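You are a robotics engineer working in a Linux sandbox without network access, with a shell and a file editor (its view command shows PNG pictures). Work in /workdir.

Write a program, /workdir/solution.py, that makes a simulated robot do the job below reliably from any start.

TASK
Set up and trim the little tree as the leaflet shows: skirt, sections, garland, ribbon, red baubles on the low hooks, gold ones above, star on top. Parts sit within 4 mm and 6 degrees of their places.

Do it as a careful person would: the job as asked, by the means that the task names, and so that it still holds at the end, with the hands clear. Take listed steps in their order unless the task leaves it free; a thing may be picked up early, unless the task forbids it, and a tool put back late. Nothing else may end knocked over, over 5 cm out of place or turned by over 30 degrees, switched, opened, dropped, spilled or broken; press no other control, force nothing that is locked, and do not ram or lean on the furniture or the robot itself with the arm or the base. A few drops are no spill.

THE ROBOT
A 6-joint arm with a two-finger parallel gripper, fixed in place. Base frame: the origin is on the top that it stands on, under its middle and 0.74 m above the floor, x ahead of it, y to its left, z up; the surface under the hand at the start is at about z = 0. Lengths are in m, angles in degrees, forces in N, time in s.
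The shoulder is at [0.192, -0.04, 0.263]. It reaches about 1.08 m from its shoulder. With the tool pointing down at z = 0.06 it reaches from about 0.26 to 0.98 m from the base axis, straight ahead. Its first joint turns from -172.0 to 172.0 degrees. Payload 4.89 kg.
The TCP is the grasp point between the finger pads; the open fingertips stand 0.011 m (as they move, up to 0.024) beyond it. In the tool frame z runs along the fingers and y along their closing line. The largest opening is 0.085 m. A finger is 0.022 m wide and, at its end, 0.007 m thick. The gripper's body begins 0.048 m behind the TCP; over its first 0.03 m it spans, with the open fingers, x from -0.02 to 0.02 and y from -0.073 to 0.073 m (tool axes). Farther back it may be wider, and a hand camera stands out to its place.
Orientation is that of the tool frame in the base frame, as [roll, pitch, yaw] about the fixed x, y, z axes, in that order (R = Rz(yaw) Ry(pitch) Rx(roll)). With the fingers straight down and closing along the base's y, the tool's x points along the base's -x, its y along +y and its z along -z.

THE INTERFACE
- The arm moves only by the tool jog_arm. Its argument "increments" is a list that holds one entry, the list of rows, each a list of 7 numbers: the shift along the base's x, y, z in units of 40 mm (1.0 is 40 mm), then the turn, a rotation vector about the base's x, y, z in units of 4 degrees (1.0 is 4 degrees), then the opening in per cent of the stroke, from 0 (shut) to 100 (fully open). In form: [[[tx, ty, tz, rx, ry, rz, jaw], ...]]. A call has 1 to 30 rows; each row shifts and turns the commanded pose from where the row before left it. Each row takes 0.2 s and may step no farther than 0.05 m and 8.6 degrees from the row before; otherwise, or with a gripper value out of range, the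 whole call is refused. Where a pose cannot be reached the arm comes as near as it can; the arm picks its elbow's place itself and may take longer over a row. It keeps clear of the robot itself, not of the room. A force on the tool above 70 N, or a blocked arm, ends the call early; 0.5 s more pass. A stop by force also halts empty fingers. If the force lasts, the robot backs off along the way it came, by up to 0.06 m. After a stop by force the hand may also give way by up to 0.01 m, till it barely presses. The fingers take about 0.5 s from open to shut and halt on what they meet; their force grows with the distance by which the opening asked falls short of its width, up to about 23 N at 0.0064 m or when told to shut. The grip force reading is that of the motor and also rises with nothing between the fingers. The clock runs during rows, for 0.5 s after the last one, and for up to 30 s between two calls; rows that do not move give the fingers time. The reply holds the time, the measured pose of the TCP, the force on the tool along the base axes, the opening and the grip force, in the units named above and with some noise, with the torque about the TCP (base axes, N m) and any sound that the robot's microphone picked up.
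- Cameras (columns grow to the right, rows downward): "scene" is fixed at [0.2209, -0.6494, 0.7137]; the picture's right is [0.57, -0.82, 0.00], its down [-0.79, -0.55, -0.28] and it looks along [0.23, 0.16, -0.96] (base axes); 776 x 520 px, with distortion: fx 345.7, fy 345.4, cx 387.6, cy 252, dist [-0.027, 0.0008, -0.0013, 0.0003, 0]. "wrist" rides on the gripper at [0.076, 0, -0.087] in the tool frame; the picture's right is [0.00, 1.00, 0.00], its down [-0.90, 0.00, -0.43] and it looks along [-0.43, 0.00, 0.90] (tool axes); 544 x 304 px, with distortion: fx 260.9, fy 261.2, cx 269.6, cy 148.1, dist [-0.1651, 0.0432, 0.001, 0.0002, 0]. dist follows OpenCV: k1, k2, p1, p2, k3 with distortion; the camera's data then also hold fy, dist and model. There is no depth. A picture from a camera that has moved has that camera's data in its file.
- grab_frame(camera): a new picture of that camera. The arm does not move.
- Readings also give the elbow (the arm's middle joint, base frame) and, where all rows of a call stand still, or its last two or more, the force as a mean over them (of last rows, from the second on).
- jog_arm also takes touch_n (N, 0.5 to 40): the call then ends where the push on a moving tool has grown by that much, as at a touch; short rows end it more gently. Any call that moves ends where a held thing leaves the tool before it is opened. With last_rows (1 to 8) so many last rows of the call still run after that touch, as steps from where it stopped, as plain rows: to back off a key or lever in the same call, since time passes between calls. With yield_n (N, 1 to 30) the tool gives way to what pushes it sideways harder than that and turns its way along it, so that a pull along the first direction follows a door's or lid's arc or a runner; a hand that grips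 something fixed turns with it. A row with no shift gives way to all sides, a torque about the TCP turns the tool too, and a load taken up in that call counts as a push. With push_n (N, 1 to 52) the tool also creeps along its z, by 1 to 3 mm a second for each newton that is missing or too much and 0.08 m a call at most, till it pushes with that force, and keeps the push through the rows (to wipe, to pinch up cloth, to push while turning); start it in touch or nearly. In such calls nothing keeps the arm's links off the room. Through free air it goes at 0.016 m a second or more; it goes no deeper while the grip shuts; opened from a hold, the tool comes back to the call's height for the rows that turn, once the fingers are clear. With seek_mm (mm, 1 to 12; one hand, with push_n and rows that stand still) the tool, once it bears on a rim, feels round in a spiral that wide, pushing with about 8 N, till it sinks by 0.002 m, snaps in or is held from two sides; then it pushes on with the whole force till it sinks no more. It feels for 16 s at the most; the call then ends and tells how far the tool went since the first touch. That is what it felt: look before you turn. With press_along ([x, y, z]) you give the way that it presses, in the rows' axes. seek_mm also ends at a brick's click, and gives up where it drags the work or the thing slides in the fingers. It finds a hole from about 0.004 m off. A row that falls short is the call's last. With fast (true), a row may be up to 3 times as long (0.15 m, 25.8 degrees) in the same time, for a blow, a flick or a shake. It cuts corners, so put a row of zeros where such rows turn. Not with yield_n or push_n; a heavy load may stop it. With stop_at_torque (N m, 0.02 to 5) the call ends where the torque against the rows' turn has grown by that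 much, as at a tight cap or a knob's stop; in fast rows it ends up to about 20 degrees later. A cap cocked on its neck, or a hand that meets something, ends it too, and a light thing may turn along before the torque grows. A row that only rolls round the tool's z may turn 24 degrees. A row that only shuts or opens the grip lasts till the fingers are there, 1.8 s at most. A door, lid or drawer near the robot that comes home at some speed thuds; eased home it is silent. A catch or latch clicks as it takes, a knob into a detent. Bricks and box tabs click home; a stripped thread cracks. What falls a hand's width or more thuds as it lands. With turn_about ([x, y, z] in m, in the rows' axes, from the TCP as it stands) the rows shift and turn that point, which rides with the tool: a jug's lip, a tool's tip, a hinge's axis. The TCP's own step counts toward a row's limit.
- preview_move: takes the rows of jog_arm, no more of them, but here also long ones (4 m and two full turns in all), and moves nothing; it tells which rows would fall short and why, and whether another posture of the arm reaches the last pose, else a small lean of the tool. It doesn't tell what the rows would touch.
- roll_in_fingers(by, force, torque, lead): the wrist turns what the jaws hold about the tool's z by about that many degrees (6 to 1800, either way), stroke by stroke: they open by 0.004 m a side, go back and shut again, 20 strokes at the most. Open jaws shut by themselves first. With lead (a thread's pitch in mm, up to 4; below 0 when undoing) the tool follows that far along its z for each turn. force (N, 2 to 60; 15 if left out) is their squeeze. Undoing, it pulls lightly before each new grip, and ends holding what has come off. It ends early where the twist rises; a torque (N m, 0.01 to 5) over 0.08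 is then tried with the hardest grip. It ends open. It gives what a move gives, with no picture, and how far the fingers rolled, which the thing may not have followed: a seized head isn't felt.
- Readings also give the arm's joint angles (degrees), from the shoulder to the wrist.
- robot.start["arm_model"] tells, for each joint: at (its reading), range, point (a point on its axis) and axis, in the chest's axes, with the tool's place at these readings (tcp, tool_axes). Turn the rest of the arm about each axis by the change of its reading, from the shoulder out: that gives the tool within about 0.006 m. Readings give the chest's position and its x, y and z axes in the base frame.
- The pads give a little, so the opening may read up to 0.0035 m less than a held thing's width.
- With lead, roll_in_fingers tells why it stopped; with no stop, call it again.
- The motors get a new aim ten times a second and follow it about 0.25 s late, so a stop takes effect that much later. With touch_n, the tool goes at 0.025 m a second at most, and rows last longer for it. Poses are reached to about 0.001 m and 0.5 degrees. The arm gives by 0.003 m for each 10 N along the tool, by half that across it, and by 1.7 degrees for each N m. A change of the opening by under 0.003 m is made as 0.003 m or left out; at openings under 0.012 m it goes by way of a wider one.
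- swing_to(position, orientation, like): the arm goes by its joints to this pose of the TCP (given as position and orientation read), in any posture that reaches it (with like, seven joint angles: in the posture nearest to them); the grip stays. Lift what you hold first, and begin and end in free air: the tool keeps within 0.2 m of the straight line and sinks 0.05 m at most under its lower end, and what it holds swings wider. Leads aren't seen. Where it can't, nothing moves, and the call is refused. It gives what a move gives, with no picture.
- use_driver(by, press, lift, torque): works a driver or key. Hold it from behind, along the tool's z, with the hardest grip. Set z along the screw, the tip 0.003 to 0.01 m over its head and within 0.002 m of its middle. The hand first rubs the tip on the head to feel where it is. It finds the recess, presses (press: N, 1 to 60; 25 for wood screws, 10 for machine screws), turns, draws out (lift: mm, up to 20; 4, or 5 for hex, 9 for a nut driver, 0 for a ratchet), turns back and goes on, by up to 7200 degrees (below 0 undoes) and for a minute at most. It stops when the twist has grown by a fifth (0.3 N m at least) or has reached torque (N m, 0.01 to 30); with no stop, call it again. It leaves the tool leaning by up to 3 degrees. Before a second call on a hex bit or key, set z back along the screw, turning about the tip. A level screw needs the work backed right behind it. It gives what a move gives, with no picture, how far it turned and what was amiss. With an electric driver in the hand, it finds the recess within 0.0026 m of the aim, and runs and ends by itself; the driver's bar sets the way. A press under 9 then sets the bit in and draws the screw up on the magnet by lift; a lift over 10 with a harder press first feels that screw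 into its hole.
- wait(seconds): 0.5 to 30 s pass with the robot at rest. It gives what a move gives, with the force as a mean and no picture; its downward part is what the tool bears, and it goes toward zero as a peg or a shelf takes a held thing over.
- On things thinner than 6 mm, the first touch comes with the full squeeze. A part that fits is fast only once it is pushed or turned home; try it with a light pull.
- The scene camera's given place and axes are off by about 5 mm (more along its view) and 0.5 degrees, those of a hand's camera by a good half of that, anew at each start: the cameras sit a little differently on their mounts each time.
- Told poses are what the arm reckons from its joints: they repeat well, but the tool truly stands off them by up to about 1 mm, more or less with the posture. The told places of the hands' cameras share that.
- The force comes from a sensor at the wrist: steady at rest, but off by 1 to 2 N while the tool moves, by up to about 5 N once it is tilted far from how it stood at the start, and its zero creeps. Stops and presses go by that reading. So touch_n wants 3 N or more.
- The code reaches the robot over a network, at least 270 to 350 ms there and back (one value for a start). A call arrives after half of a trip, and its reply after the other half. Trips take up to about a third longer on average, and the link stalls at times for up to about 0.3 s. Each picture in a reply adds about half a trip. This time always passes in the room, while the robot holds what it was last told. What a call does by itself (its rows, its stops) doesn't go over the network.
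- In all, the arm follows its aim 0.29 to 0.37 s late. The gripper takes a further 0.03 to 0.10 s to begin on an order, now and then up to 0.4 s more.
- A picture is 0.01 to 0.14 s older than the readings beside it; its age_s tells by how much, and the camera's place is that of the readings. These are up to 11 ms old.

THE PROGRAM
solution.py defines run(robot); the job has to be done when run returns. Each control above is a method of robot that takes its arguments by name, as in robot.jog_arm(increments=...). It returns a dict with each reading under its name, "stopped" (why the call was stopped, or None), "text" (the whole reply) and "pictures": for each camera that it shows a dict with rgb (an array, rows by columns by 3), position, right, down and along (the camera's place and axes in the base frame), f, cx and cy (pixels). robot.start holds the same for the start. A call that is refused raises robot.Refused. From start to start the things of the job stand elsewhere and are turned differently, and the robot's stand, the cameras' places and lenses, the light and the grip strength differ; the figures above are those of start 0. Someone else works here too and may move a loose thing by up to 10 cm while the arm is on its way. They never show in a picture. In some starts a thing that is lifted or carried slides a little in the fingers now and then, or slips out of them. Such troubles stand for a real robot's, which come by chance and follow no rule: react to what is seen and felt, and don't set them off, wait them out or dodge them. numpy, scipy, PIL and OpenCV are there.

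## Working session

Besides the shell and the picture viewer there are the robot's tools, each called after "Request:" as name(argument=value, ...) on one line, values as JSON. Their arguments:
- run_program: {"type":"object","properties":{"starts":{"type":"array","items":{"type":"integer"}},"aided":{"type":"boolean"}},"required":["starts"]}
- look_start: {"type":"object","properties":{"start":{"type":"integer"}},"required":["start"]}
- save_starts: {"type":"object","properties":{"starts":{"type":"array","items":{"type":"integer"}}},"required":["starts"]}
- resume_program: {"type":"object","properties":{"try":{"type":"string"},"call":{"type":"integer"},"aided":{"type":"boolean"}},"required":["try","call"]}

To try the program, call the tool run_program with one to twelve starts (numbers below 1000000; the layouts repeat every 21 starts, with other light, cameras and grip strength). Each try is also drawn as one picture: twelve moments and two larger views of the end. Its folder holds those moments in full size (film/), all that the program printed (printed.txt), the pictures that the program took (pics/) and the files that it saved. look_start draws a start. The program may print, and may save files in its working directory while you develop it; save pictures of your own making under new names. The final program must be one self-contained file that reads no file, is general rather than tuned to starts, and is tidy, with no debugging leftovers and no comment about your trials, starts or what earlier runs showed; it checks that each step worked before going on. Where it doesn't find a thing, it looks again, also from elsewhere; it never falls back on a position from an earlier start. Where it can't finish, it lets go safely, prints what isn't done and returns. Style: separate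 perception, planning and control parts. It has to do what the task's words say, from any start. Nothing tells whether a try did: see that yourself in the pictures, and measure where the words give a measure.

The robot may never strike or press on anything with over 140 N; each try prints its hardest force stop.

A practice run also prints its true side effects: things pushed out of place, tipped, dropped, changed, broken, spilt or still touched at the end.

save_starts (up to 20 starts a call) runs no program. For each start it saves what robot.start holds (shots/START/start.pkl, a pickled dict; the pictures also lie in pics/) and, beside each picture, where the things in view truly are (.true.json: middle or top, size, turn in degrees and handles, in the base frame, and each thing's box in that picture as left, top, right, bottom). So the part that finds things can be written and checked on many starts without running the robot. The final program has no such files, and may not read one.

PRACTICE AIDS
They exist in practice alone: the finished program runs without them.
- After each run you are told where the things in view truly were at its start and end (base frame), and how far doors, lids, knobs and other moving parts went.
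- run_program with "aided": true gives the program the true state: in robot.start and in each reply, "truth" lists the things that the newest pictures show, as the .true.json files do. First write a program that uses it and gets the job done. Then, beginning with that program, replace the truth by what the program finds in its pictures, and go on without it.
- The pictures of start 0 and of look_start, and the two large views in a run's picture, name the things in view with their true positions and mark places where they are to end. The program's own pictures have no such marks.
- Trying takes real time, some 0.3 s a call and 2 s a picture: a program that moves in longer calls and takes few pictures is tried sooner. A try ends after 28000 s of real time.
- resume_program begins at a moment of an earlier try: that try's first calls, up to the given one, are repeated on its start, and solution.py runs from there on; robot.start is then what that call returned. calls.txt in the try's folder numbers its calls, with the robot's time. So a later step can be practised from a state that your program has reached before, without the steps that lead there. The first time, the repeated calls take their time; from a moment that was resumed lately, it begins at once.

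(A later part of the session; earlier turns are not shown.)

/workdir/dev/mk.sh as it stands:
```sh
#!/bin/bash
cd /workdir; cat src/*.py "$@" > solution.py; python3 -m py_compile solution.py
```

```bash
cd /workdir && diff -r src /tmp/src_070 && echo same && dev/mk.sh && tail -n 30 solution.py && wc -l solution.py && ls runs | tail -5 && md5sum solution.py runs/070_start3024/*.py 2>/dev/null
```

```text
same
        hanging = [other for other in scene.hung_on(scene.parts["large"]) if other is not part]
        for brushed, rests in product(([], hanging), resting_entries(part, pockets, scene.places, entries, self.obstacles(part))):
            if choice := self.choose_grip(part, spare_grips(part), rests, brushed):
                break
        self.set_down(part, choice, rests)

    def align_hooks(self):
        """Turns the middle section by one of its hooks till these stand over those of the large one."""
        large, middle = self.scene.parts["large"], self.scene.parts["middle"]
        for pushes in range(4):
            hook = round((45 - middle.frame.yaw) / 90) % 4
            self.measure_hooks(hook, middle, large)
            off = wrap(middle.frame.yaw - large.frame.yaw, 90)
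            if abs(off) < self.HOOK_SLACK or pushes == 3:
                return
            yaw = middle.frame.yaw + 90 * hook - off
            radius, direction = middle.shape.hook + 0.012, heading(yaw - 90 * np.sign(off))
            wire = middle.frame.p + radius * heading(yaw) + 0.005 * UP - 0.0013 * direction
            self.push(wire, direction, radius * np.radians(abs(off)))


def run(robot):
    job = Job(robot)
    try:
        job.build()
    except Failure as trouble:
        print(f"Giving up: {trouble}.")
    job.stand_back()
    undone = [part.name for part in job.scene.parts.values() if not part.fitted]
    print("Not in place: " + ", ".join(undone) + "." if undone else "The tree is set up and trimmed.")
2541 solution.py
070_start3032
070_start3033
070_start3034
070_start3035
071_start3030
e83d85b3d0c7fc211f598c4c6ac6c382  solution.py
e83d85b3d0c7fc211f598c4c6ac6c382  runs/070_start3024/solution.py
```

```bash
cd /workdir && cat src/00_head.py src/10_geom.py src/20_view.py
```

```text
"""Sets up and trims the little tree in the leaflet's order.

The file has four parts: the geometry of the robot and the kit, perception (wrist camera),
planning (reach and clearance) and control (the arm and the steps of the job).
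Lengths are in metres and angles in degrees, in the base frame unless stated otherwise.
"""
from collections import Counter
from contextlib import suppress
from copy import copy
from dataclasses import dataclass, field, replace
from functools import cache, partial, reduce
from itertools import compress, islice, product

import cv2
import numpy as np
from scipy import ndimage
from scipy.spatial.transform import Rotation, Slerp


# ======================================================================================
# Geometry
# ======================================================================================

UP = np.array([0.0, 0.0, 1.0])


def heading(angle):
    """Level unit vector(s) at this angle from the x axis."""
    a = np.radians(angle)
    return np.stack([np.cos(a), np.sin(a), np.zeros_like(a)], -1)


def bearing(v):
    return float(np.degrees(np.arctan2(v[1], v[0])))


def wrap(angle, period=360.0):
    return (angle + period / 2) % period - period / 2


def unit(v):
    return v / np.linalg.norm(v, axis=-1, keepdims=True)


def spin(angle):
    """Rotation about the vertical."""
    return np.column_stack([heading(angle), heading(angle + 90), UP])


def turn(vector):
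    """Rotation given as a vector in degrees."""
    return Rotation.from_rotvec(vector, degrees=True).as_matrix()


@dataclass(frozen=True)
class Frame:
    """A rigid placement. A part's frame has its origin at its foot and z along its axis."""
    p: np.ndarray
    R: np.ndarray = field(default_factory=lambda: np.eye(3))

    def __call__(self, points):
        return np.asarray(points, float) @ self.R.T + self.p

    def __matmul__(self, other):
        return Frame(self(other.p), self.R @ other.R)

    def inverse(self):
        return Frame(-self.R.T @ self.p, self.R.T)

    def shifted(self, by):
        return Frame(self.p + by, self.R)

    def raised(self, by):
        return self.shifted(by * UP)

    def backed(self, by):
        return self.shifted(-by * self.R[:, 2])

    @property
    def yaw(self):
        return bearing(self.R[:, 0])

    @property
    def tilt(self):
        return float(np.degrees(np.arccos(np.clip(self.R[2, 2], -1, 1))))

    @property
    def on_table(self):
        return self.tilt < 0.1 and abs(self.p[2]) < 2e-4


def upright(p, yaw=0.0):
    return Frame(np.array(p, float), spin(yaw))


def turned(R):
    return Frame(np.zeros(3), R)


def stacked(frames):
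    return np.array([f.p for f in frames]), np.array([f.R for f in frames])


def all_round(count):
    """Directions spread evenly over the sphere."""
    k = np.arange(count)
    z = 1 - (2 * k + 1) / count
    return np.sqrt(1 - z * z)[:, None] * heading(137.5 * k) + z[:, None] * UP


def hand_turns(yaw, lean, roll):
    return Rotation.from_euler("ZYX", np.stack([yaw, lean, roll + 180.0], -1), degrees=True).as_matrix()


def hand_pose(p, yaw, lean=0.0, roll=0.0):
    """The hand with its camera towards yaw. It leans to the camera's side if lean > 0; roll is about its x."""
    return Frame(np.array(p, float), hand_turns(yaw, lean, roll))


def hand_angles(pose):
    """Yaw, lean and roll as hand_pose takes them."""
    lean = float(np.degrees(np.arcsin(np.clip(-pose.R[2, 0], -1, 1))))
    rest = hand_pose(pose.p, pose.yaw, lean).R.T @ pose.R
    return pose.yaw, lean, float(np.degrees(np.arctan2(rest[2, 1], rest[1, 1])))


# --- The robot ---

SHOULDER = np.array([0.06, 0.0, 0.263])          # on the first joint's axis
UPPER_ARM, FOREARM, WRIST_OFFSET, WRIST_LINK, TOOL_LENGTH = 0.425, 0.392, 0.134, 0.1, 0.242
JOINT_LOW = np.array([-150.0, -94.0, 10.0, -64.0, 18.0, -177.0])
JOINT_HIGH = np.array([64.0, 109.0, 160.0, 269.0, 150.0, 177.0])
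MAST = np.array([-0.0875, -0.1667])
PLATE = upright([0.013, -0.04, 0.0845]), np.array([0.1395, 0.177, 0.0185])       # that the arm stands on: middle and half size
COLUMN = np.array([[*SHOULDER[:2], z, 0.075] for z in (0.12, 0.17, 0.22, 0.28)])
STROKE, EMPTY_GAP = 0.085, 0.0008
CAMERA_AT = np.array([0.076, 0.0, -0.087])       # in the tool frame
CAMERA_LOOKS = np.array([-0.43, 0.0, 0.903])
WORK_LOW, WORK_HIGH = np.array([-0.1, -1.15]), np.array([0.7, 0.25])     # the part of the table top that is searched


def fingertip(gap):
    """How far the fingertips stand beyond the TCP at this opening."""
    return float(np.sqrt(0.057 ** 2 - (gap / 2 - 0.0052) ** 2) - 0.0327)


def finger_blocks(gap):
    """The corners, in the tool frame, of blocks that cover what the wrist camera sees of the fingers."""
    g, tip = gap / 2, fingertip(gap)
    pad = [(x, g + y, tip - z) for x in (-0.011, 0.011)
           for y, z in ((0, 0), (0.007, 0), (0, 0.038), (0.014, 0.038), (0.013, 0.012))]
    knuckle = [(x, g + y, tip - z) for x in (-0.019, 0.019)
               for y, z in ((0.001, 0.038), (0.013, 0.036), (0.001, 0.052), (0.013, 0.052))]
    knuckle += [(x, y, -0.062) for x in (-0.019, 0.019) for y in (0.007, 0.02)]
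    lever = [(x, y, z) for x in (-0.014, 0.014)
             for y, z in ((g + 0.007, tip - 0.037), (g + 0.029, tip - 0.041), (0.07, -0.066 - 0.25 * g), (g + 0.007, -0.07))]
    return [np.array(block) * [1, side, 1] for block in (pad, knuckle, lever) for side in (-1, 1)]


# --- The kit ---

@dataclass(frozen=True)
class Kind:
    """outline: strokes (r0, z0, r1, z1, half thickness) revolved about the part's axis."""
    outline: tuple
    seat: float = 0.0          # height of its foot on the finished tree
    sleeve: float = 0.0        # how far it slides on to the part below
    middle: float = 0.0        # height of its middle
    period: float = 0.0        # the turn about its axis after which it looks the same; 0 if round
    hook: float = 0.0          # radius of the hooks' notches

    @property
    def radius(self):
        return max(max(r0, r1) + thick for r0, _, r1, _, thick in self.outline)


KINDS = {
    "stand": Kind(((0.048, 0.004, 0.015, 0.018, 0.004), (0, 0.02, 0, 0.06, 0.0095), (0, 0.06, 0, 0.088, 0.0063))),
    "skirt": Kind(((0.082, 0.002, 0.018, 0.024, 0.003), (0.014, 0.026, 0.014, 0.041, 0.003)), 0.001, 0.07, 0.012),
    "large": Kind(((0.012, 0.045, 0.104, 0.008, 0.007), (0, 0.005, 0, 0.064, 0.0097),
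                   (0, 0.06, 0, 0.092, 0.0063)), 0.0705, 0.025, 0.02, 90.0, 0.120),
    "garland": Kind(((0.064, 0.005, 0.064, 0.005, 0.005),), 0.104, 0.0, 0.005),
    "middle": Kind(((0.012, 0.039, 0.079, 0.008, 0.007), (0, 0.005, 0, 0.058, 0.0097),
                    (0, 0.06, 0, 0.086, 0.0063)), 0.1447, 0.025, 0.02, 90.0, 0.095),
    "ribbon": Kind(((0.050, 0.001, 0.044, 0.017, 0.0015),), 0.174, 0.0, 0.009),
    "small": Kind(((0.008, 0.05, 0.052, 0.008, 0.007), (0, 0.005, 0, 0.099, 0.005)), 0.2125, 0.025, 0.02, 360 / 13),
    "red": Kind(((0, 0.014, 0, 0.014, 0.014),), middle=0.014, period=180.0),
    "gold": Kind(((0, 0.014, 0, 0.014, 0.014),), middle=0.014, period=180.0),
    "star": Kind(((0, 0.009, 0, 0.02, 0.009), (0, 0.03, 0, 0.06, 0.006)), 0.294, 0.022, 0.048, 180.0),
}
SECTIONS, RINGS, BAUBLES = ("large", "middle", "small"), ("garland", "ribbon"), ("red", "gold")
TRINKETS = BAUBLES + ("star",)
UPPER_PARTS = ("middle", "small", "star")
TIER = {"red": "large", "gold": "middle"}
RING_UNDER = {"middle": "garland", "small": "ribbon"}
HOOK_NOTCH_Z, HOOK_TIP_OUT, HOOK_TIP_Z = 0.0042, 0.014, 0.0145
BALL_RADIUS, LOOP_Z, LOOP_RADIUS = 0.014, 0.044, 0.011
BAUBLE_LYING = Frame(BALL_RADIUS * UP, turn([104, 0, 0])) @ Frame(-BALL_RADIUS * UP)
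SMALL_TIPPED = Frame(0.031 * UP, turn([0, -120, 0])) @ Frame(-0.0495 * UP)
RIBBON_SLOPE = 22.0
RIBBON_INVERTED = Frame(0.018 * UP, turn([180, 0, 0]))
RIBBON_ON_EDGE = Frame(0.053 * UP, turn([0, 82, 0])) @ Frame(-0.009 * UP)
RING_RIM = {"garland": (0.069, 0.003), "ribbon": (0.0489, 0.007)}      # radius and height at which a fingertip can push it
BRANCH_RISE = 0.55         # towards the trunk, at the most, per unit of length
STAR_FACE = Frame(0.048 * UP, turn([0, -90, 0]) @ turn([90, 0, 0]))        # at its centre, with x along the top point
STAR_FACET = np.array([0.030 * heading(0.0), 0.0143 * heading(36.0), 0.007 * UP])      # tip, inner corner and bulge
SLEEVE_RADIUS, SLEEVE_LENGTH = 0.0088, 0.022
STAR_LYING = Frame(np.array([0.0, 0.0, 0.009]), turn([94, 0, 0]))
TRAY_HALF = np.array([0.12, 0.048, 0.005])
POCKETS = [np.array([x, y, 0.006]) for y in (-0.023, 0.023) for x in (-0.092, -0.046, 0.0, 0.046)]      # red, then gold
TRAY_STAR = np.array([0.096, 0.0, 0.010])
LEAFLET_WIDTH, LEAFLET_HEIGHT, LEAFLET_LEAN = 0.42, 0.31, 30.0


@dataclass(eq=False)
class Part:
    name: str
    kind: str
    frame: Frame = None        # None while it is not known where it is
    seat: Frame = None         # its place in the tray's frame, while it is there
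    hook: int = None           # the hook that it hangs on
    fitted: bool = False
    astray: bool = False       # it may be some way off its frame, and lie in any way

    @property
    def shape(self):
        return KINDS[self.kind]

    @property
    def middle(self):
        return self.frame(self.shape.middle * UP)

    @property
    def tipped(self):
        return self.kind in SECTIONS and self.frame.tilt > 60


def hook_notch(section, k):
    """The notch of a section's hook, and the level direction in which the hook points."""
    return section.frame(section.shape.hook * heading(90 * k) + HOOK_NOTCH_Z * UP), heading(section.frame.yaw + 90 * k)


def hung_frame(section, k):
    """A bauble on a hook, with its y pointing inwards."""
    notch, out = hook_notch(section, k)
    return upright(notch - (LOOP_Z + 0.0085) * UP, bearing(out) + 90)


def free_pockets(baubles):
    return [pocket for pocket in POCKETS if not any(np.allclose(part.seat.p, pocket) for part in baubles)]


@cache
def part_extras(kind):
    """Spheres round those features of a part that are not round about its axis."""
    shape = KINDS[kind]
    if shape.hook:
        wire = ((-0.008, 0.007), (0, HOOK_NOTCH_Z), (HOOK_TIP_OUT / 2, 0.0094), (HOOK_TIP_OUT, HOOK_TIP_Z))
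        return [(*((shape.hook + out) * heading(a) + z * UP), 0.003) for a in (0, 90, 180, 270) for out, z in wire]
    if kind in BAUBLES:
        wire = [(LOOP_RADIUS * np.cos(a), 0, LOOP_Z + LOOP_RADIUS * np.sin(a), 0.002) for a in np.arange(8) * np.pi / 4]
        return wire + [(0, 0, LOOP_Z, 0.005)]
    if kind == "star":
        return [(*STAR_FACE(r * heading(a)), thick) for a in range(0, 360, 72) for r, thick in ((0.028, 0.002), (0.017, 0.005))]
    return []


@cache
def body_spheres(kind):
    """Spheres in a part's own frame that cover what is round about its axis."""
    spheres = []
    for (r0, z0, r1, z1, thick), t in product(KINDS[kind].outline, (0.0, 0.5, 1.0)):
        r, z = r0 + t * (r1 - r0), z0 + t * (z1 - z0)
        spheres += [(*(r * heading(a) + z * UP), thick) for a in np.linspace(0, 360, 1 + int(r * 200), False)]
    return np.array(spheres)


@cache
def part_spheres(kind):
    """Spheres in a part's own frame that cover it."""
    return np.vstack([body_spheres(kind), *part_extras(kind)])


class Relief:
    """The height of whatever is uppermost on the table."""
    CELL = 0.003

    def __init__(self, parts, tray):
        axes = [np.arange(low, high, self.CELL) for low, high in zip(WORK_LOW, WORK_HIGH)]
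        points = np.stack(np.meshgrid(*axes, 0.0, indexing="ij"), -1)[:, :, 0]
        self.top = np.zeros(points.shape[:2])
        if tray is not None:
            self.top[np.all(np.abs(tray.inverse()(points)) < TRAY_HALF, -1)] = 2 * TRAY_HALF[2]
        for part in parts:
            r = np.linalg.norm((points - part.frame.p)[..., :2], axis=-1)
            for r0, z0, r1, z1, thick in part.shape.outline:
                t = np.clip((r - r0) / (r1 - r0), 0, 1) if r1 != r0 else 1.0
                height = (part.frame.p[2] + z0 + t * (z1 - z0) + thick) * (np.abs(r - r0 - t * (r1 - r0)) < thick + 0.002)
                self.top = np.maximum(self.top, height)

    def __call__(self, points):
        cells = np.clip(np.round((points[..., :2] - WORK_LOW) / self.CELL).astype(int), 0, np.subtract(self.top.shape, 1))
        return self.top[cells[..., 0], cells[..., 1]]


# ======================================================================================
# Perception
# ======================================================================================

DARK, LIGHT, RED, GOLD = range(4)        # the colour cues of a picture


@dataclass
class Camera:
    """What is known of the wrist camera beyond its data: how it sits on its mount, and its colour cast."""
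    mount: Frame = Frame(np.zeros(3))
    white: np.ndarray = None


@dataclass(frozen=True)
class Outline:
    """Points of a thing, in its own frame, at which pictures show an edge or a wire."""
    points: np.ndarray
    tangents: np.ndarray
    inward: np.ndarray     # towards the coloured side; zero where that is on the tangent's left
    blunt: np.ndarray      # sine of half the angle between the faces that meet there
    radius: np.ndarray     # of the rounded body about the point
    cue: np.ndarray
    wire: np.ndarray       # true where the body is seen as one thin line

    def __add__(self, other):
        return Outline(*map(np.concatenate, zip(vars(self).values(), vars(other).values())))

    def __getitem__(self, which):
        return Outline(*(column[which] for column in vars(self).values()))

    def moved(self, frame):
        return replace(self, points=frame(self.points), tangents=self.tangents @ frame.R.T, inward=self.inward @ frame.R.T)


def edge(points, tangents, cue, radius=0.0, inward=np.zeros(3), blunt=0.0, wire=False):
    points, tangents, inward = np.broadcast_arrays(np.asarray(points, float), unit(np.asarray(tangents, float)), inward)
    inward = unit(inward - np.sum(inward * tangents, 1, keepdims=True) * tangents) if inward.any() else inward
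    return Outline(points, tangents, inward, *(np.full(len(points), v) for v in (blunt, radius, cue, wire)))


def line(a, b, count, cue, **options):
    return edge(np.linspace(a, b, 2 * count + 1)[1::2], np.subtract(b, a), cue, **options)


def circle(r, z, count, cue, inward=(0.0, 0.0), **options):
    """A level circle; inward is given as radius and height."""
    around = np.linspace(0, 360, count, endpoint=False)
    return edge(r * heading(around) + z * UP, heading(around + 90), cue,
                inward=inward[0] * heading(around) + inward[1] * UP, **options)


def both_sides(outline):
    return outline + replace(outline, tangents=-outline.tangents)


def ball(centre, radius, count, cue):
    return edge([centre], all_round(count), cue, radius)


def around(outline, count):
    """An outline repeated evenly about the vertical."""
    return reduce(Outline.__add__, [outline.moved(turned(spin(360 * k / count))) for k in range(count)])


class View:
    """One picture of the wrist camera."""
    CONTRAST = 0.1         # of a cue across an edge that counts as seen

    def __init__(self, picture, hand, gap, camera):
        self.data, self.hand, self.gap, self.camera = picture, hand, gap, camera
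        self.told = Frame(np.array(picture["position"], float),
                          np.column_stack([picture[axis] for axis in ("right", "down", "along")]))
        self.rgb = cv2.GaussianBlur(picture["rgb"].astype(np.float32), (0, 0), 0.6)
        if camera.white is None:
            camera.white = self.table_colour()
        r, g, b = np.moveaxis(self.rgb / camera.white.astype(np.float32), 2, 0)
        light = 0.5 * np.log(r + 60)
        gold = 1.4 * (np.minimum(1.5 * g - 0.5 * r, 2.2 * r - 1.2 * g) - b - 3) / (g + b + 45)
        self.cues = np.stack([-light, light, (r - g) / (r + g + 30), np.maximum(gold, -0.05)])
        self.cues[:, self.finger_mask(gap)] = np.nan

    @property
    def eye(self):
        return self.told @ self.camera.mount

    def table_colour(self):
        """The hue of the pale, unclipped pixels, most of which show the table."""
        pixels = self.rgb.reshape(-1, 3)
        pale = pixels[(pixels.min(1) > 0.6 * pixels.max(1)) & (pixels.max(1) < 248) & (pixels.min(1) > 90)]
        return np.median(pale / pale.mean(1, keepdims=True), 0) if len(pale) > 500 else np.ones(3)

    def finger_mask(self, gap):
        mask = np.max([self.silhouette((self.eye.inverse() @ self.hand)(corners)) for corners in finger_blocks(gap)], 0)
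        return cv2.dilate(mask, np.ones((3, 3), np.uint8)) > 0

    def silhouette(self, points):
        """Marks the pixels that the hull of these points, given in the camera's frame, covers."""
        hull = cv2.convexHull(np.round(self.pixels(points)).astype(np.int32))
        return cv2.fillConvexPoly(np.zeros(self.rgb.shape[:2], np.uint8), hull, 1)

    def without(self, parts):
        """The same view with the bodies of these parts blanked out; of a section only its darkness."""
        view = copy(self)
        view.cues = self.cues.copy()
        for part in parts:
            spheres = body_spheres(part.kind)[:, None]
            points = (self.eye.inverse() @ part.frame)(spheres[..., :3] + (spheres[..., 3:] + 0.002) * all_round(60))
            if len(ahead := points[points[..., 2] > 0.02]):
                view.cues[DARK if part.kind in SECTIONS else slice(None), self.silhouette(ahead) > 0] = np.nan
        return view

    def pixels(self, points):
        """Where points, given in the camera's frame, appear."""
        data = self.data
        k1, k2, p1, p2, k3 = data.get("dist", np.zeros(5))
        depth = np.maximum(points[..., 2], 1e-3)
        x, y = points[..., 0] / depth, points[..., 1] / depth
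        r2 = np.minimum(x * x + y * y, 3.0)
        scale = 1 + r2 * (k1 + r2 * (k2 + r2 * k3))
        u = x * scale + 2 * p1 * x * y + p2 * (r2 + 2 * x * x)
        v = y * scale + 2 * p2 * x * y + p1 * (r2 + 2 * y * y)
        return np.stack([data["f"] * u + data["cx"], data.get("fy", data["f"]) * v + data["cy"]], -1)

    def rays(self, pixels):
        """The directions, in the base frame, in which these pixels look."""
        points = np.column_stack([np.zeros((len(pixels), 2)), np.ones(len(pixels))])
        for _ in range(20):
            points[:, :2] += (pixels - self.pixels(points)) / self.data["f"]
        return unit(points) @ self.eye.R.T

    def sample(self, cue, pixels):
        """Cue values at these pixels; NaN outside the picture and on the fingers."""
        where = [np.broadcast_to(cue, pixels.shape[:-1]), pixels[..., 1], pixels[..., 0]]
        return ndimage.map_coordinates(self.cues, where, order=1, cval=np.nan)

    def contour(self, outline, p, R):
        """For placements in the camera's frame: the contour's points, their pixels, and the outward pixels per metre."""
        back = np.swapaxes(R, -1, -2)
        points = outline.points @ back + p[..., None, :]
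        out = np.cross(outline.tangents @ back, points)
        out /= np.linalg.norm(out, axis=-1, keepdims=True) + 1e-12
        facing = np.sum(out * (outline.inward @ back), -1)
        out[facing > 0] *= -1
        points = points + out * np.where(outline.wire, 0, outline.radius)[:, None]
        pixels = self.pixels(points)
        outward = (self.pixels(points + 1e-4 * out) - pixels) / 1e-4 + 1e-9
        pixels[np.abs(facing) < outline.blunt] = -1e4
        return points, pixels, outward

    def contrast(self, outline, pixels, outward, span, shifts):
        """How well the picture shows each point, compared across span pixels, at these shifts outwards."""
        normals = unit(outward)[..., None, :]
        centres = pixels[..., None, :] + shifts[:, None] * normals
        half_width = (np.linalg.norm(outward, axis=-1) * outline.radius * outline.wire)[..., None]
        across = (half_width + np.asarray(span)[..., None])[..., None] * normals
        inner, outer = (self.sample(outline.cue[:, None], centres + side * across) for side in (-1, 1))
        if not outline.wire.any():
            return inner - outer
        ridge = self.sample(outline.cue[:, None], centres) - np.maximum(inner, outer)
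        return np.where(outline.wire[:, None], ridge / np.clip(half_width / 2.5, 0.3, 1), inner - outer)

    def scores(self, outline, p, R, slack):
        """For many placements that may be off by slack: the summed likeness of the points in view, and their number."""
        eye = self.eye
        _, pixels, outward = self.contour(outline, (p - eye.p) @ eye.R, eye.R.T @ R)
        shifts = np.array([-1.2, 0.0, 1.2] if np.any(outline.wire & (outline.radius < 0.002)) else [0.0])
        contrast = self.contrast(outline, pixels, outward, 1.5 + slack * np.linalg.norm(outward, axis=-1), shifts).max(-1)
        return np.nansum(np.clip(contrast / (2 * self.CONTRAST), -0.5, 1), -1), np.isfinite(contrast).sum(-1)

    def edges(self, outline, frame, reach):
        """Seeks each point's edge across the contour of a thing placed in the camera's frame, within reach pixels."""
        points, pixels, outward = self.contour(outline, frame.p, frame.R)
        shifts = np.arange(-1.5 * reach - 1, 1.5 * reach + 1.1, 0.5)
        contrast = self.contrast(outline, pixels, outward, 1.5, shifts)
        in_view = np.isfinite(contrast[:, np.abs(shifts) <= 1.5]).all(1)
        before, peak, after = contrast[:, :-2], contrast[:, 1:-1], contrast[:, 2:]
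        merit = np.where((peak > before) & (peak >= after), peak, 0) * np.exp(-0.5 * (shifts[1:-1] / reach) ** 2)
        best = np.arange(len(points)), merit.argmax(1)
        found = in_view & (merit[best] > 0)
        before, peak, after = before[best][found], peak[best][found], after[best][found]
        shift = shifts[1:-1][best[1]][found] + 0.25 * (after - before) / (2 * peak - before - after)
        normals = unit(outward[found])
        return Edges(frame.inverse()(points[found]), pixels[found] + shift[:, None] * normals, normals,
                     np.tanh(np.maximum(peak / self.CONTRAST - 0.3, 0) / 1.5),
                     (np.eye(4)[outline.cue] * ~outline.wire[:, None])[found], int(in_view.sum()))


@dataclass(frozen=True)
class Edges:
    points: np.ndarray     # in the thing's frame
    pixels: np.ndarray     # where their edges were found
    normals: np.ndarray
    weights: np.ndarray
    bleeds: np.ndarray     # marks the cue whose bleeding across edges shifts them
    sought: int


def adjust(sightings, placements, doubt, reach, start=0.0):
    """Fits outlines to pictures.

    sightings are pairs of view and outline; placements(x) gives the frame of each in its camera.
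    doubt tells how far each unknown may be from zero. Returns the unknowns, and for each sighting
    how many points were found in their places and how many were in view.
    """
    n, bleeding = len(doubt), 0.5
    x = np.append(start / doubt, np.zeros(4))

    def misses(x):
        return np.concatenate([np.sum((view.pixels(frame(e.points)) - e.pixels) * e.normals, 1) + e.bleeds @ x[n:] * bleeding
                               for (view, _), frame, e in zip(sightings, placements(x[:n] * doubt), edges)])

    for reach in np.append(np.geomspace(max(reach, 1.5), 1.5, 4), 1.5):
        edges = [view.edges(outline, frame, reach) for (view, outline), frame in zip(sightings, placements(x[:n] * doubt))]
        miss, strength = misses(x), np.concatenate([e.weights for e in edges])
        slope = np.column_stack([(misses(x + 0.01 * axis) - miss) / 0.01 for axis in np.eye(len(x))])
        step = np.zeros(len(x))
        for scale in np.geomspace(reach, reach / 3, 5):
            weight = 2 * strength / (1 + ((miss + slope @ step) / scale) ** 2) ** 2
            normal = slope.T @ (weight[:, None] * slope) + np.eye(len(x))
            step = -np.linalg.solve(normal, slope.T @ (weight * miss) + x)
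        x = x + step
    hits = np.split(strength * (np.abs(miss + slope @ step) < 1.2), np.cumsum([len(e.weights) for e in edges])[:-1])
    counts = np.array([(hit.sum(), e.sought) for hit, e in zip(hits, edges)])
    return x[:n] * doubt, counts


def nudge(x):
    """A small displacement: three shifts and three turns."""
    return Frame(np.array(x[:3], float), turn(x[3:]))
```

```bash
cd /workdir && cat src/24_find.py src/28_scene.py
```

```text
@dataclass(frozen=True)
class Fix:
    """Where a thing was measured, and how well."""
    frame: Frame
    hits: float            # points of its outline found in their places
    sought: float          # points in view

    @property
    def share(self):
        return self.hits / max(self.sought, 1)

    @property
    def merit(self):
        """Like the share, but a fix that rests on few points counts for less."""
        return self.hits / (self.sought + 20)


def best_of(fixes):
    return max(fixes, key=lambda fix: fix.merit, default=None)


def doubts(x, y, z, about_x, about_y, about_z):
    """How far a placement may be off: shifts in millimetres and turns in degrees."""
    return np.maximum([x / 1000, y / 1000, z / 1000, about_x, about_y, about_z], 1e-6)


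def likeness(views, outline, p, R, slack):
    """For many placements, how like the outline the pictures are there (1 at most)."""
    total, seen = np.zeros(len(p)), np.zeros(len(p))
    for view in views:
        pixels = view.pixels(view.eye.inverse()(p))
        near = np.flatnonzero(np.all(np.abs(pixels / view.rgb.shape[1::-1] - 0.5) < 0.75, 1))
        for chunk in np.array_split(near, 1 + len(near) // 2000):
            score, count = view.scores(outline, p[chunk], R[chunk], slack)
            total[chunk] += score
            seen[chunk] += count
    return total / (seen + 0.25 * len(outline.points))


def measure(views, outline, guess, doubt, pivot=None, draws=400):
    """Fits an outline near a guess that may be off by doubt, along and about the axes of the pivot."""
    pivot = pivot or guess
    local = pivot.inverse() @ guess
    samples = np.random.default_rng(0).normal(size=(draws, 6))
    turns = turn(samples[:, 3:] * doubt[3:])
    merit = likeness(views, outline, pivot(samples[:, :3] * doubt[:3] + turns @ local.p), pivot.R @ turns @ local.R, 0.001)
    merit -= 0.004 * np.sum(samples ** 2, 1)
    fixes = []
    for start in [np.zeros(6), *samples[np.argsort(-merit)[:3]] * doubt]:
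        x, counts = adjust([(view, outline) for view in views],
                           lambda x: [view.eye.inverse() @ pivot @ nudge(x) @ local for view in views], doubt, 4, start)
        hits, sought = counts.sum(0)
        fixes.append((hits - 0.5 * np.sum((x / doubt) ** 2), Fix(pivot @ nudge(x) @ local, hits, sought)))
    return max(fixes, key=lambda item: item[0])[1]


def table_grid(centre, radius, step):
    """Points at the height of the centre."""
    axis = np.arange(-radius, radius + step / 2, step)
    offsets = np.stack(np.meshgrid(axis, axis, 0.0), -1).reshape(-1, 3)
    points = centre + offsets[np.linalg.norm(offsets, axis=1) <= radius]
    return points[np.all((points[:, :2] > WORK_LOW) & (points[:, :2] < WORK_HIGH), 1)]


def placements(points, frames):
    """Each of the frames set at each of the points."""
    p, R = stacked(frames)
    return (points[None] + p[:, None]).reshape(-1, 3), np.repeat(R, len(points), 0)


def peaks(views, outline, p, R, slack, count):
    """Those of many placements, apart from each other, at which the pictures are most like an outline."""
    merit, found = likeness(views, outline, p, R, slack), []
    while len(found) < count and merit.max(initial=0) > 0.15:
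        k = merit.argmax()
        found.append(Frame(p[k], R[k]))
        merit[(np.linalg.norm(p - p[k], axis=1) < 4 * slack) & (np.sum(R * R[k], (1, 2)) > 2.5)] = 0
    return found


def best_turn(views, outline, frame, angles, radius):
    """The turn about its own axis, and the shift across it, at which a thing looks most like the pictures."""
    p, R = placements(table_grid(np.zeros(3), radius, 0.0025), [turned(spin(angle)) for angle in angles])
    return (peaks(views, outline, frame(p), frame.R @ R, 0.001, 1) + [frame])[0]


def find_tray(views, outline, centre, radius):
    fixes, poses = [], [turned(spin(yaw)) for yaw in range(0, 180, 10)]
    for frame in peaks(views, bulk_of("tray"), *placements(table_grid(centre, radius, 0.012), poses), 0.012, 3):
        frame = measure(views, bulk_of("tray"), frame, doubts(4, 4, 0, 0, 0, 5), draws=100).frame
        frame = best_turn(views, outline, frame, (0, 180), 0.005)
        fixes.append(measure(views, outline, frame, doubts(2, 2, 0, 0, 0, 2), draws=100))
    return best_of(fixes)


def close_in(views, kind, frame, loose):
    """Measures a round part that has been roughly found. If loose, its height and tilt are in doubt too."""
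    outline, period, draws = outline_of(kind), KINDS[kind].period, 400 if loose else 100
    frame = measure(views, bulk_of(kind), frame, doubts(4, 4, 5 * loose, 5 * loose, 5 * loose, 0), draws=draws).frame
    if period:
        frame = best_turn(views, outline, frame, np.arange(0, period, 1.5), 0.0125)
    return measure(views, outline, frame, doubts(2, 2, 3 * loose, 3 * loose, 3 * loose, 2 * bool(period)), draws=draws)


def find_level(views, kind, points):
    """The best match for a round part that stands level on one of these points."""
    frames = peaks(views, bulk_of(kind), *placements(points, [turned(np.eye(3))]), 0.006, 4)
    return best_of([close_in(views, kind, frame, False) for frame in frames])


def find_propped(views, kind, points, relief):
    """The best match for a round part that lies on other things, tilted so that its middle is as low as it can be."""
    body, middle = part_spheres(kind), KINDS[kind].middle * UP
    tilts = turn([np.zeros(3)] + [tilt * heading(way) for tilt in (4, 9, 15, 22, 29, 36) for way in range(0, 360, 20)])
    heights = []
    for R in tilts:
        offsets = (body[:, :3] - middle) @ R.T
        heights.append((relief(points[:, None] + offsets) + body[:, 3] - offsets[:, 2]).max(1))
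    R = tilts[np.argmin(heights, 0)]
    p = points + np.min(heights, 0)[:, None] * UP - R @ middle
    return best_of([close_in(views, kind, frame, True) for frame in peaks(views, bulk_of(kind), p, R, 0.007, 4)])


def find_seated(views, kind, seat):
    """The best match for a part that sits on its own peg, however it is turned."""
    outline, period = (outline_of("small from the side"), 0) if kind == "small" else (outline_of(kind), KINDS[kind].period)
    frame = best_turn(views, outline, seat, np.arange(0, period or 1, 1.5), 0.0)
    return measure(views, outline, frame, doubts(1.5, 1.5, 2, 0, 0, 2 * bool(period)))


def measure_tipped(views, frame):
    return measure(views, outline_of("small from the side"), frame, doubts(3, 3, 1, 1, 1, 4), Frame(frame(0.07 * UP)))


def find_tipped(views, points):
    """The best match for the small section lying on its side."""
    outline, poses = outline_of("small from the side"), [turned(spin(yaw)) @ SMALL_TIPPED for yaw in range(0, 360, 8)]
    blots = peaks(views, bulk_of("small"), *placements(points, [turned(np.eye(3))]), 0.012, 4)
    frames = [frame for blot in blots
              for frame in peaks(views, outline, *placements(table_grid(blot.p, 0.05, 0.005), poses), 0.003, 2)]
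    return best_of([measure_tipped(views, frame) for frame in frames])


def find_on_edge(views, points):
    """The best match for the ribbon standing on its edge."""
    poses = [turned(spin(yaw)) @ RIBBON_ON_EDGE for yaw in range(0, 360, 15)]
    frames = peaks(views, bulk_of("ribbon"), *placements(points, poses), 0.006, 4)
    return best_of([close_in(views, "ribbon", side, True) for frame in frames for side in (frame, frame @ RIBBON_INVERTED)])


def coloured_points(views, cue, points, lowest, relief):
    """Those points above the given ones, from lowest to just over the relief, that show a colour wherever they are in view."""
    points = (points + np.arange(lowest, 0.26, 0.007)[:, None, None] * UP).reshape(-1, 3)
    points = points[points[:, 2] < relief(points) + lowest + 0.012]
    values = np.array([view.sample(cue, view.pixels(view.eye.inverse()(points))) for view in views])
    return points[np.any(values > 0.08, 0) & (np.sum(values < 0.03, 0) <= np.sum(values > 0.08, 0))]


def find_star(views, points, relief):
    """The best match for the star, lying or standing."""
    outline, centre = outline_of("star"), STAR_FACE.p
    frames, fixes = [], []
    for rest, turns, count in ((STAR_LYING, 360, 8), (upright(np.zeros(3)), 180, 3)):
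        poses = [turned(spin(yaw)) @ rest.shifted(-rest(centre)) for yaw in range(0, turns, 12)]
        spots = coloured_points(views, GOLD, points, rest(centre)[2], relief)
        frames += peaks(views, bulk_of("star"), *placements(spots, poses), 0.003, count)
    for frame in frames:
        for doubt in (doubts(3, 3, 3, 10, 10, 6), doubts(1, 1, 1.5, 4, 4, 2)):
            fix = measure(views, outline, frame, doubt, Frame(frame(centre)))
            frame = fix.frame
        fixes.append(fix)
    return best_of(fixes)


def find_ball(views, kind, points, relief):
    """The best match for a bauble's ball, whichever way its loop points."""
    outline = ball_outline(kind)
    points = coloured_points(views, outline.cue[0], points, BALL_RADIUS, relief)
    frames = peaks(views, bulk_of(kind), *placements(points, [Frame(-BALL_RADIUS * UP)]), 0.004, 5)
    return best_of([measure(views, outline, frame, doubts(3, 3, 4, 0, 0, 0), draws=150) for frame in frames])


def find_loop(views, centre):
    """How the bauble whose ball is at this point is turned."""
    axes = all_round(3000)
    axes = axes[centre[2] + 0.04 * axes[:, 2] > -0.003]
    across = unit(np.cross(axes, UP))
    R = np.concatenate([np.stack([across, np.cross(axes, across), axes], -1) @ spin(angle) for angle in range(0, 180, 12)])
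    frames = peaks(views, loop_outline(), centre - BALL_RADIUS * R[:, :, 2], R, 0.001, 6)
    return best_of([measure(views, loop_outline(), f, doubts(0.5, 0.5, 0.5, 3, 3, 8), Frame(centre, f.R)) for f in frames])


def fit_held(view, kind, held, wider):
    """Fits a part in the hand near where it sat. It can slide and turn only as the pads allow."""
    part, closing, outline = view.hand @ held, view.hand.R[:, 1], outline_of(kind)
    across = unit(np.cross(closing, part.R[:, 2]))
    pivot = Frame(view.hand([0, 0, fingertip(view.gap) - 0.005]), np.column_stack([across, closing, np.cross(across, closing)]))
    if kind in BAUBLES:
        pivot, doubt = Frame(part(BALL_RADIUS * UP), pivot.R), doubts(1.4, 0.4, 1.4, 4, 4, 3)
    elif kind == "star":
        outline, doubt = close_star_outline(part.inverse()(view.eye.p)), doubts(1, 0.5, 1.5, 0.7, 4, 2 * wider)
    else:
        doubt = doubts(1.5, 0.7, 1.5, 2, 5, 2) if kind in RINGS else doubts(1.5, 0.5, 1.5, 0.7, 3, 3)
    fix = measure([view], outline, part, doubt * [wider, 1, wider, 1, wider, 1], pivot, int(400 * wider ** 2))
    return replace(fix, frame=view.hand.inverse() @ fix.frame)


def measure_held(view, kind, held):
    """Where a part sits in the hand, given where it sat. A large slide or swing counts only if it fits clearly better."""
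    near, far = (fit_held(view, kind, held, wider) for wider in (1.0, 3.0))
    if kind == "star":
        near, far = (fit_held(view, kind, fix.frame, 0.7) for fix in (near, far))
        return far if far.merit > max(1.17 * near.merit, 0.13) else near
    return far if far.hits > 2 * near.hits + 2 else near


def measure_hanging(view, kind, hung):
    """How a bauble hangs on its hook. It can lean to either side of the wire and hardly any other way."""
    return measure([view], outline_of(kind), hung, doubts(3, 1.2, 1, 1, 3, 3), hung.raised(BALL_RADIUS))


def measure_lean(view, kind, hung):
    """How far a hanging bauble leans to the side, seen from outside the tree; 0 if its loop cannot be made out."""
    outline = ball_outline(kind) if kind == "red" else ball(BALL_RADIUS * UP, BALL_RADIUS, 40, LIGHT)
    frame = measure([view], outline, hung, doubts(3, 2, 2, 0, 0, 0)).frame
    fix = measure([view], loop_outline(), frame, doubts(0, 1.5, 1.5, 2, 5, 4), frame.raised(BALL_RADIUS))
    return float(np.degrees(np.arcsin((hung.inverse() @ fix.frame).R[0, 2]))) * (fix.share > 0.15)


def measure_crown(view, frame):
    """The star on the tree's top, where it is free to turn. A large turn counts only if it fits clearly better."""
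    near, *far = (measure([view], close_star_outline(guess.inverse()(view.eye.p)), guess, doubts(1.5, 1.5, 1, 0, 0, 5))
                  for guess in (frame @ turned(spin(angle)) for angle in (0, -10, 10, -20, 20)))
    return best_of(far) if best_of(far).merit > 1.06 * near.merit else near


def measure_section(views, outline, frame):
    """A section on the tree, where it is free to turn. A large turn counts only if it fits clearly better."""
    near = measure(views, outline, frame, doubts(1.5, 1.5, 0.7, 0, 0, 1.5))
    far = measure(views, outline, frame, doubts(1.5, 1.5, 0.7, 0, 0, 20), draws=3000)
    return far if far.hits > 1.3 * near.hits + 1 else near


LEAST_SHARE = {"stand": 0.45, "skirt": 0.4, "large": 0.15, "middle": 0.15, "small": 0.16, "garland": 0.35,
               "ribbon": 0.2, "tray": 0.25, "red": 0.25, "gold": 0.25, "star": 0.1, "tree": 0.26, "tipped": 0.34,
               "loop": 0.25, "fallen ball": 0.58, "fallen star": 0.33, "distant ball": 0.48, "distant star": 0.2,
               "seated": 0.32, "seated star": 0.15}
LEAST_HITS = {"tipped": 28, "loop": 9, "fallen ball": 30, "distant ball": 14}
SEAT_LIMIT = 0.0035        # a part that lies further off its seat is not in its place
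EVERYWHERE = np.append(WORK_LOW + WORK_HIGH, 0) / 2, np.linalg.norm(WORK_HIGH - WORK_LOW) / 2      # centre and radius


def convincing(fix, what):
    return fix is not None and fix.hits > LEAST_HITS.get(what, 4) and fix.share > LEAST_SHARE[what]


def calibrate(sightings):
    """Fits the camera's seat on its mount to round parts, each given with views from several sides.

    Moves the parts to where they were measured, and returns the least share of any view of the first one.
    """
    pairs = [(view, k, part) for k, (part, views) in enumerate(sightings) for view in views]

    def frames(x):
        shifts = x[6:].reshape(-1, 2) @ np.eye(2, 3)
        return [part.frame.shifted(shift) for (part, _), shift in zip(sightings, shifts)]

    doubt = np.append(doubts(3, 3, 3, 0.5, 0.5, 0.5), [0.004] * 2 * len(sightings))
    x, counts = adjust([(view, outline_of(part.kind)) for view, _, part in pairs],
                       lambda x: [(view.told @ nudge(x[:6])).inverse() @ frames(x)[k] for view, k, _ in pairs], doubt, 6)
    pairs[0][0].camera.mount = nudge(x[:6])
    for (part, _), frame in zip(sightings, frames(x)):
        part.frame = frame
    return min(hits / max(sought, 1) for hits, sought in counts[:len(sightings[0][1])])


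class Scene:
    """Where the things of the job are, as far as the pictures have shown."""

    def __init__(self):
        self.parts = {kind: Part(kind + " section" * (kind in SECTIONS), kind)
                      for kind in ("skirt", "stand") + SECTIONS + RINGS}
        for k, pocket in enumerate(POCKETS):
            kind = BAUBLES[k // 4]
            self.parts[f"{kind} {k % 4 + 1}"] = Part(f"{kind} bauble {k % 4 + 1}", kind, seat=Frame(pocket))
        self.parts["star"] = Part("star", "star", seat=Frame(TRAY_STAR))
        self.tray = self.leaflet = None
        self.places = []       # where parts have stood, and so there is table top

    def of_kind(self, *kinds):
        return [part for part in self.parts.values() if part.kind in kinds]

    def others(self, part):
        return [other for other in self.parts.values() if other is not part and other.frame is not None]

    @property
    def in_pockets(self):
        return [part for part in self.of_kind(*BAUBLES) if part.seat is not None]

    def hung_on(self, section):
        return [part for part in self.of_kind(*BAUBLES) if part.hook is not None and TIER[part.kind] == section.kind]

    def seat_of(self, part):
        """A part in its place on the tree, turned as it is now."""
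        return upright(self.parts["stand"].frame.p * [1, 1, 0] + part.shape.seat * UP, part.frame.yaw)

    def is_seated(self, part):
        return np.linalg.norm(part.frame.p - self.seat_of(part).p) < SEAT_LIMIT

    def let_fall(self, part, point):
        """Takes a part to have fallen from this point on to whatever is below."""
        body = part_spheres(part.kind)
        height = np.max(Relief(self.others(part), self.tray)(point + body[:, :3]) + body[:, 3] - body[:, 2])
        part.frame, part.astray = upright([*point[:2], np.clip(height, 0, max(point[2], 0))]), True

    def accept(self, part, fix, what=None):
        """Takes a fix for the place of a part if it is convincing, and tells whether it was."""
        if convincing(fix, what or part.kind):
            part.frame, part.astray = fix.frame, False
            return True
        return False

    def vacant(self, part, points):
        """Those points of the table on which no other thing keeps a part from standing."""
        for other in self.others(part):
            if other.frame.p[2] < 0.05 and other.kind != "stand":
                least = 0.8 * other.shape.radius + 0.5 * part.shape.radius
                points = points[np.linalg.norm((points - other.frame.p)[:, :2], axis=1) > least]
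        return points

    def spot_level(self, part, views, centre, radius):
        """Seeks a round part that stands on the table. Tells whether it was found."""
        points = self.vacant(part, table_grid(centre * [1, 1, 0], radius, 0.006))
        unmoved = part.frame and close_in(views, part.kind, part.frame, False)
        return self.accept(part, best_of(filter(None, [unmoved, find_level(views, part.kind, points)])))

    def spot_kit(self, views):
        """Seeks the loose parts, which stand on the table, and the tray. Tells whether all of them are known now."""
        for part in self.parts.values():
            if not part.fitted and part.kind not in TRINKETS:
                self.spot_level(part, views, *(EVERYWHERE if part.frame is None else (part.frame.p, 0.03)))
        self.spot_tray(views, *EVERYWHERE)
        return all(part.frame is not None for part in self.parts.values())

    def masked(self, part, views):
        """These views without what might be taken for this part: the other baubles and the sections on the tree."""
        alike = [other for other in self.others(part) if other.kind in BAUBLES or (other.fitted and other.kind in SECTIONS)]
        return [view.without(alike) for view in views]

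    def find_fallen(self, part, views, centre, radius, ruled_out=()):
        """The best match for a part that may lie in any way, also on other things. Of a bauble only the ball is sought."""
        points = table_grid(centre * [1, 1, 0], radius, 0.004 if part.kind in TRINKETS else 0.006)
        for place in ruled_out:
            points = points[np.linalg.norm((points - place)[:, :2], axis=1) > 0.025]
        relief = Relief(self.others(part), self.tray)
        if part.kind in TRINKETS:
            points[:, 2] = Relief([other for other in self.others(part) if other.frame.p[2] < 0.003], self.tray)(points)
            return find_star(views, points, relief) if part.kind == "star" else find_ball(views, part.kind, points, relief)
        if part.kind == "small" and convincing(tipped := find_tipped(views, self.vacant(part, points)), "tipped"):
            return tipped
        level = find_level(views, part.kind, self.vacant(part, points))
        fixes = [find_propped(views, part.kind, points, relief)] if radius < 0.3 else []
        if level:
            fixes += [replace(level, hits=1.2 * level.hits), close_in(views, part.kind, level.frame, True)]
        if level and part.kind == "ribbon":
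            fixes.append(close_in(views, part.kind, level.frame @ RIBBON_INVERTED, False))
        if part.kind == "ribbon":
            fixes.append(find_on_edge(views, self.vacant(part, points)))
        return best_of(filter(None, fixes))

    def spot_fallen(self, part, views):
        """Seeks a part that may lie in any way, in close views. If it lies off their middle, it stays astray."""
        before, views = part.middle, self.masked(part, views)
        what = {"red": "fallen ball", "gold": "fallen ball", "star": "fallen star"}.get(part.kind)
        if not self.accept(part, self.find_fallen(part, views, before, 0.13), what):
            return False
        aside = np.linalg.norm(part.middle - before) > 0.02
        part.astray = aside or part.kind in BAUBLES
        return aside or not part.astray or self.accept(part, find_loop(views, part.middle), "loop")

    def spot_seated(self, part, views):
        """Seeks a part on its own peg. Tells whether it is there."""
        fix = find_seated(views, part.kind, self.seat_of(part))
        return self.accept(part, fix, "seated star" if part.kind == "star" else "seated")

    def glimpse(self, part, views, centre, radius, ruled_out):
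        """Seeks a lost part, or the tray that it is in, from afar. Tells whether something like it was seen."""
        if part.seat is not None:
            return self.spot_tray(views, centre, radius)
        what = {"red": "distant ball", "gold": "distant ball", "star": "distant star"}.get(part.kind)
        seen = self.accept(part, self.find_fallen(part, self.masked(part, views), centre, radius, ruled_out), what)
        part.astray = True
        return seen

    def spot_tray(self, views, centre, radius):
        """Seeks the tray, which tells where the parts in it are. Tells whether it was found."""
        outline = tray_outline(self.in_pockets)
        fix = self.tray and measure(views, outline, self.tray, doubts(3, 3, 0, 0, 0, 2))
        if not convincing(fix, "tray"):
            fix = find_tray(views, outline, centre * [1, 1, 0], radius)
        if convincing(fix, "tray"):
            self.tray = fix.frame
            for part in self.parts.values():
                if part.seat is not None:
                    part.frame = self.tray @ part.seat
        return convincing(fix, "tray")

    def spot_tree(self, views):
        """Seeks the tree by its foot. If it has clearly been moved, notes it and tells so."""
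        foot, what = (self.parts["skirt"], "tree") if self.parts["skirt"].fitted else (self.parts["stand"], "stand")
        near = close_in(views, foot.kind, foot.frame, False)
        far = find_level(views, foot.kind, table_grid(foot.frame.p, 0.13, 0.006))
        fix = far if far and far.hits > 1.5 * near.hits else near
        shift = (fix.frame.p - foot.frame.p) * [1, 1, 0]
        if not convincing(fix, what) or np.linalg.norm(shift) < 0.004:
            return False
        for part in self.parts.values():
            if part.fitted:
                part.frame = part.frame.shifted(shift)
        return True

    def refine(self, part, views):
        """Measures a resting part where it is taken to be. Tells whether it is there."""
        if part.tipped:
            return self.accept(part, measure_tipped(views, part.frame))
        pivot, turning = Frame(part.middle, part.frame.R), 2 * bool(part.shape.period)
        if part.kind in BAUBLES:
            doubt = doubts(1, 1, 0.7, 3, 3, 4) if part.astray else doubts(1, 1, 0.7, 0.7, 0.7, 1.5)
        elif part.seat is not None:
            doubt = doubts(0.7, 0.7, 0, 0, 0, 2)
        elif part.frame.on_table:
            doubt = doubts(2, 2, 0, 0, 0, turning)
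        else:
            doubt = doubts(1.5, 1.5, 1.5, 2, 2, turning)
        return self.accept(part, measure(views, outline_of(part.kind), part.frame, doubt, pivot))

    def confirm(self, part, *views):
        """Measures a part that should be in its place on the tree. Tells whether it is there."""
        if part.kind in BAUBLES:
            return self.accept(part, measure_hanging(*views, part.kind, part.frame))
        if part.kind == "small":
            return self.spot_seated(part, views)
        if part.shape.hook:
            return self.accept(part, measure_section(views, trimmed_outline(part, self.hung_on(part)), part.frame))
        doubt = doubts(4, 4, 1, 2, 2, 0) if part.kind in RINGS else doubts(1.5, 1.5, 1, 0, 0, 3 * bool(part.shape.period))
        fix = measure(views, outline_of(part.kind), part.frame, doubt)
        if part.kind == "star":
            fix = replace(fix, frame=measure_crown(*views, part.frame).frame)
        return self.accept(part, fix)
```

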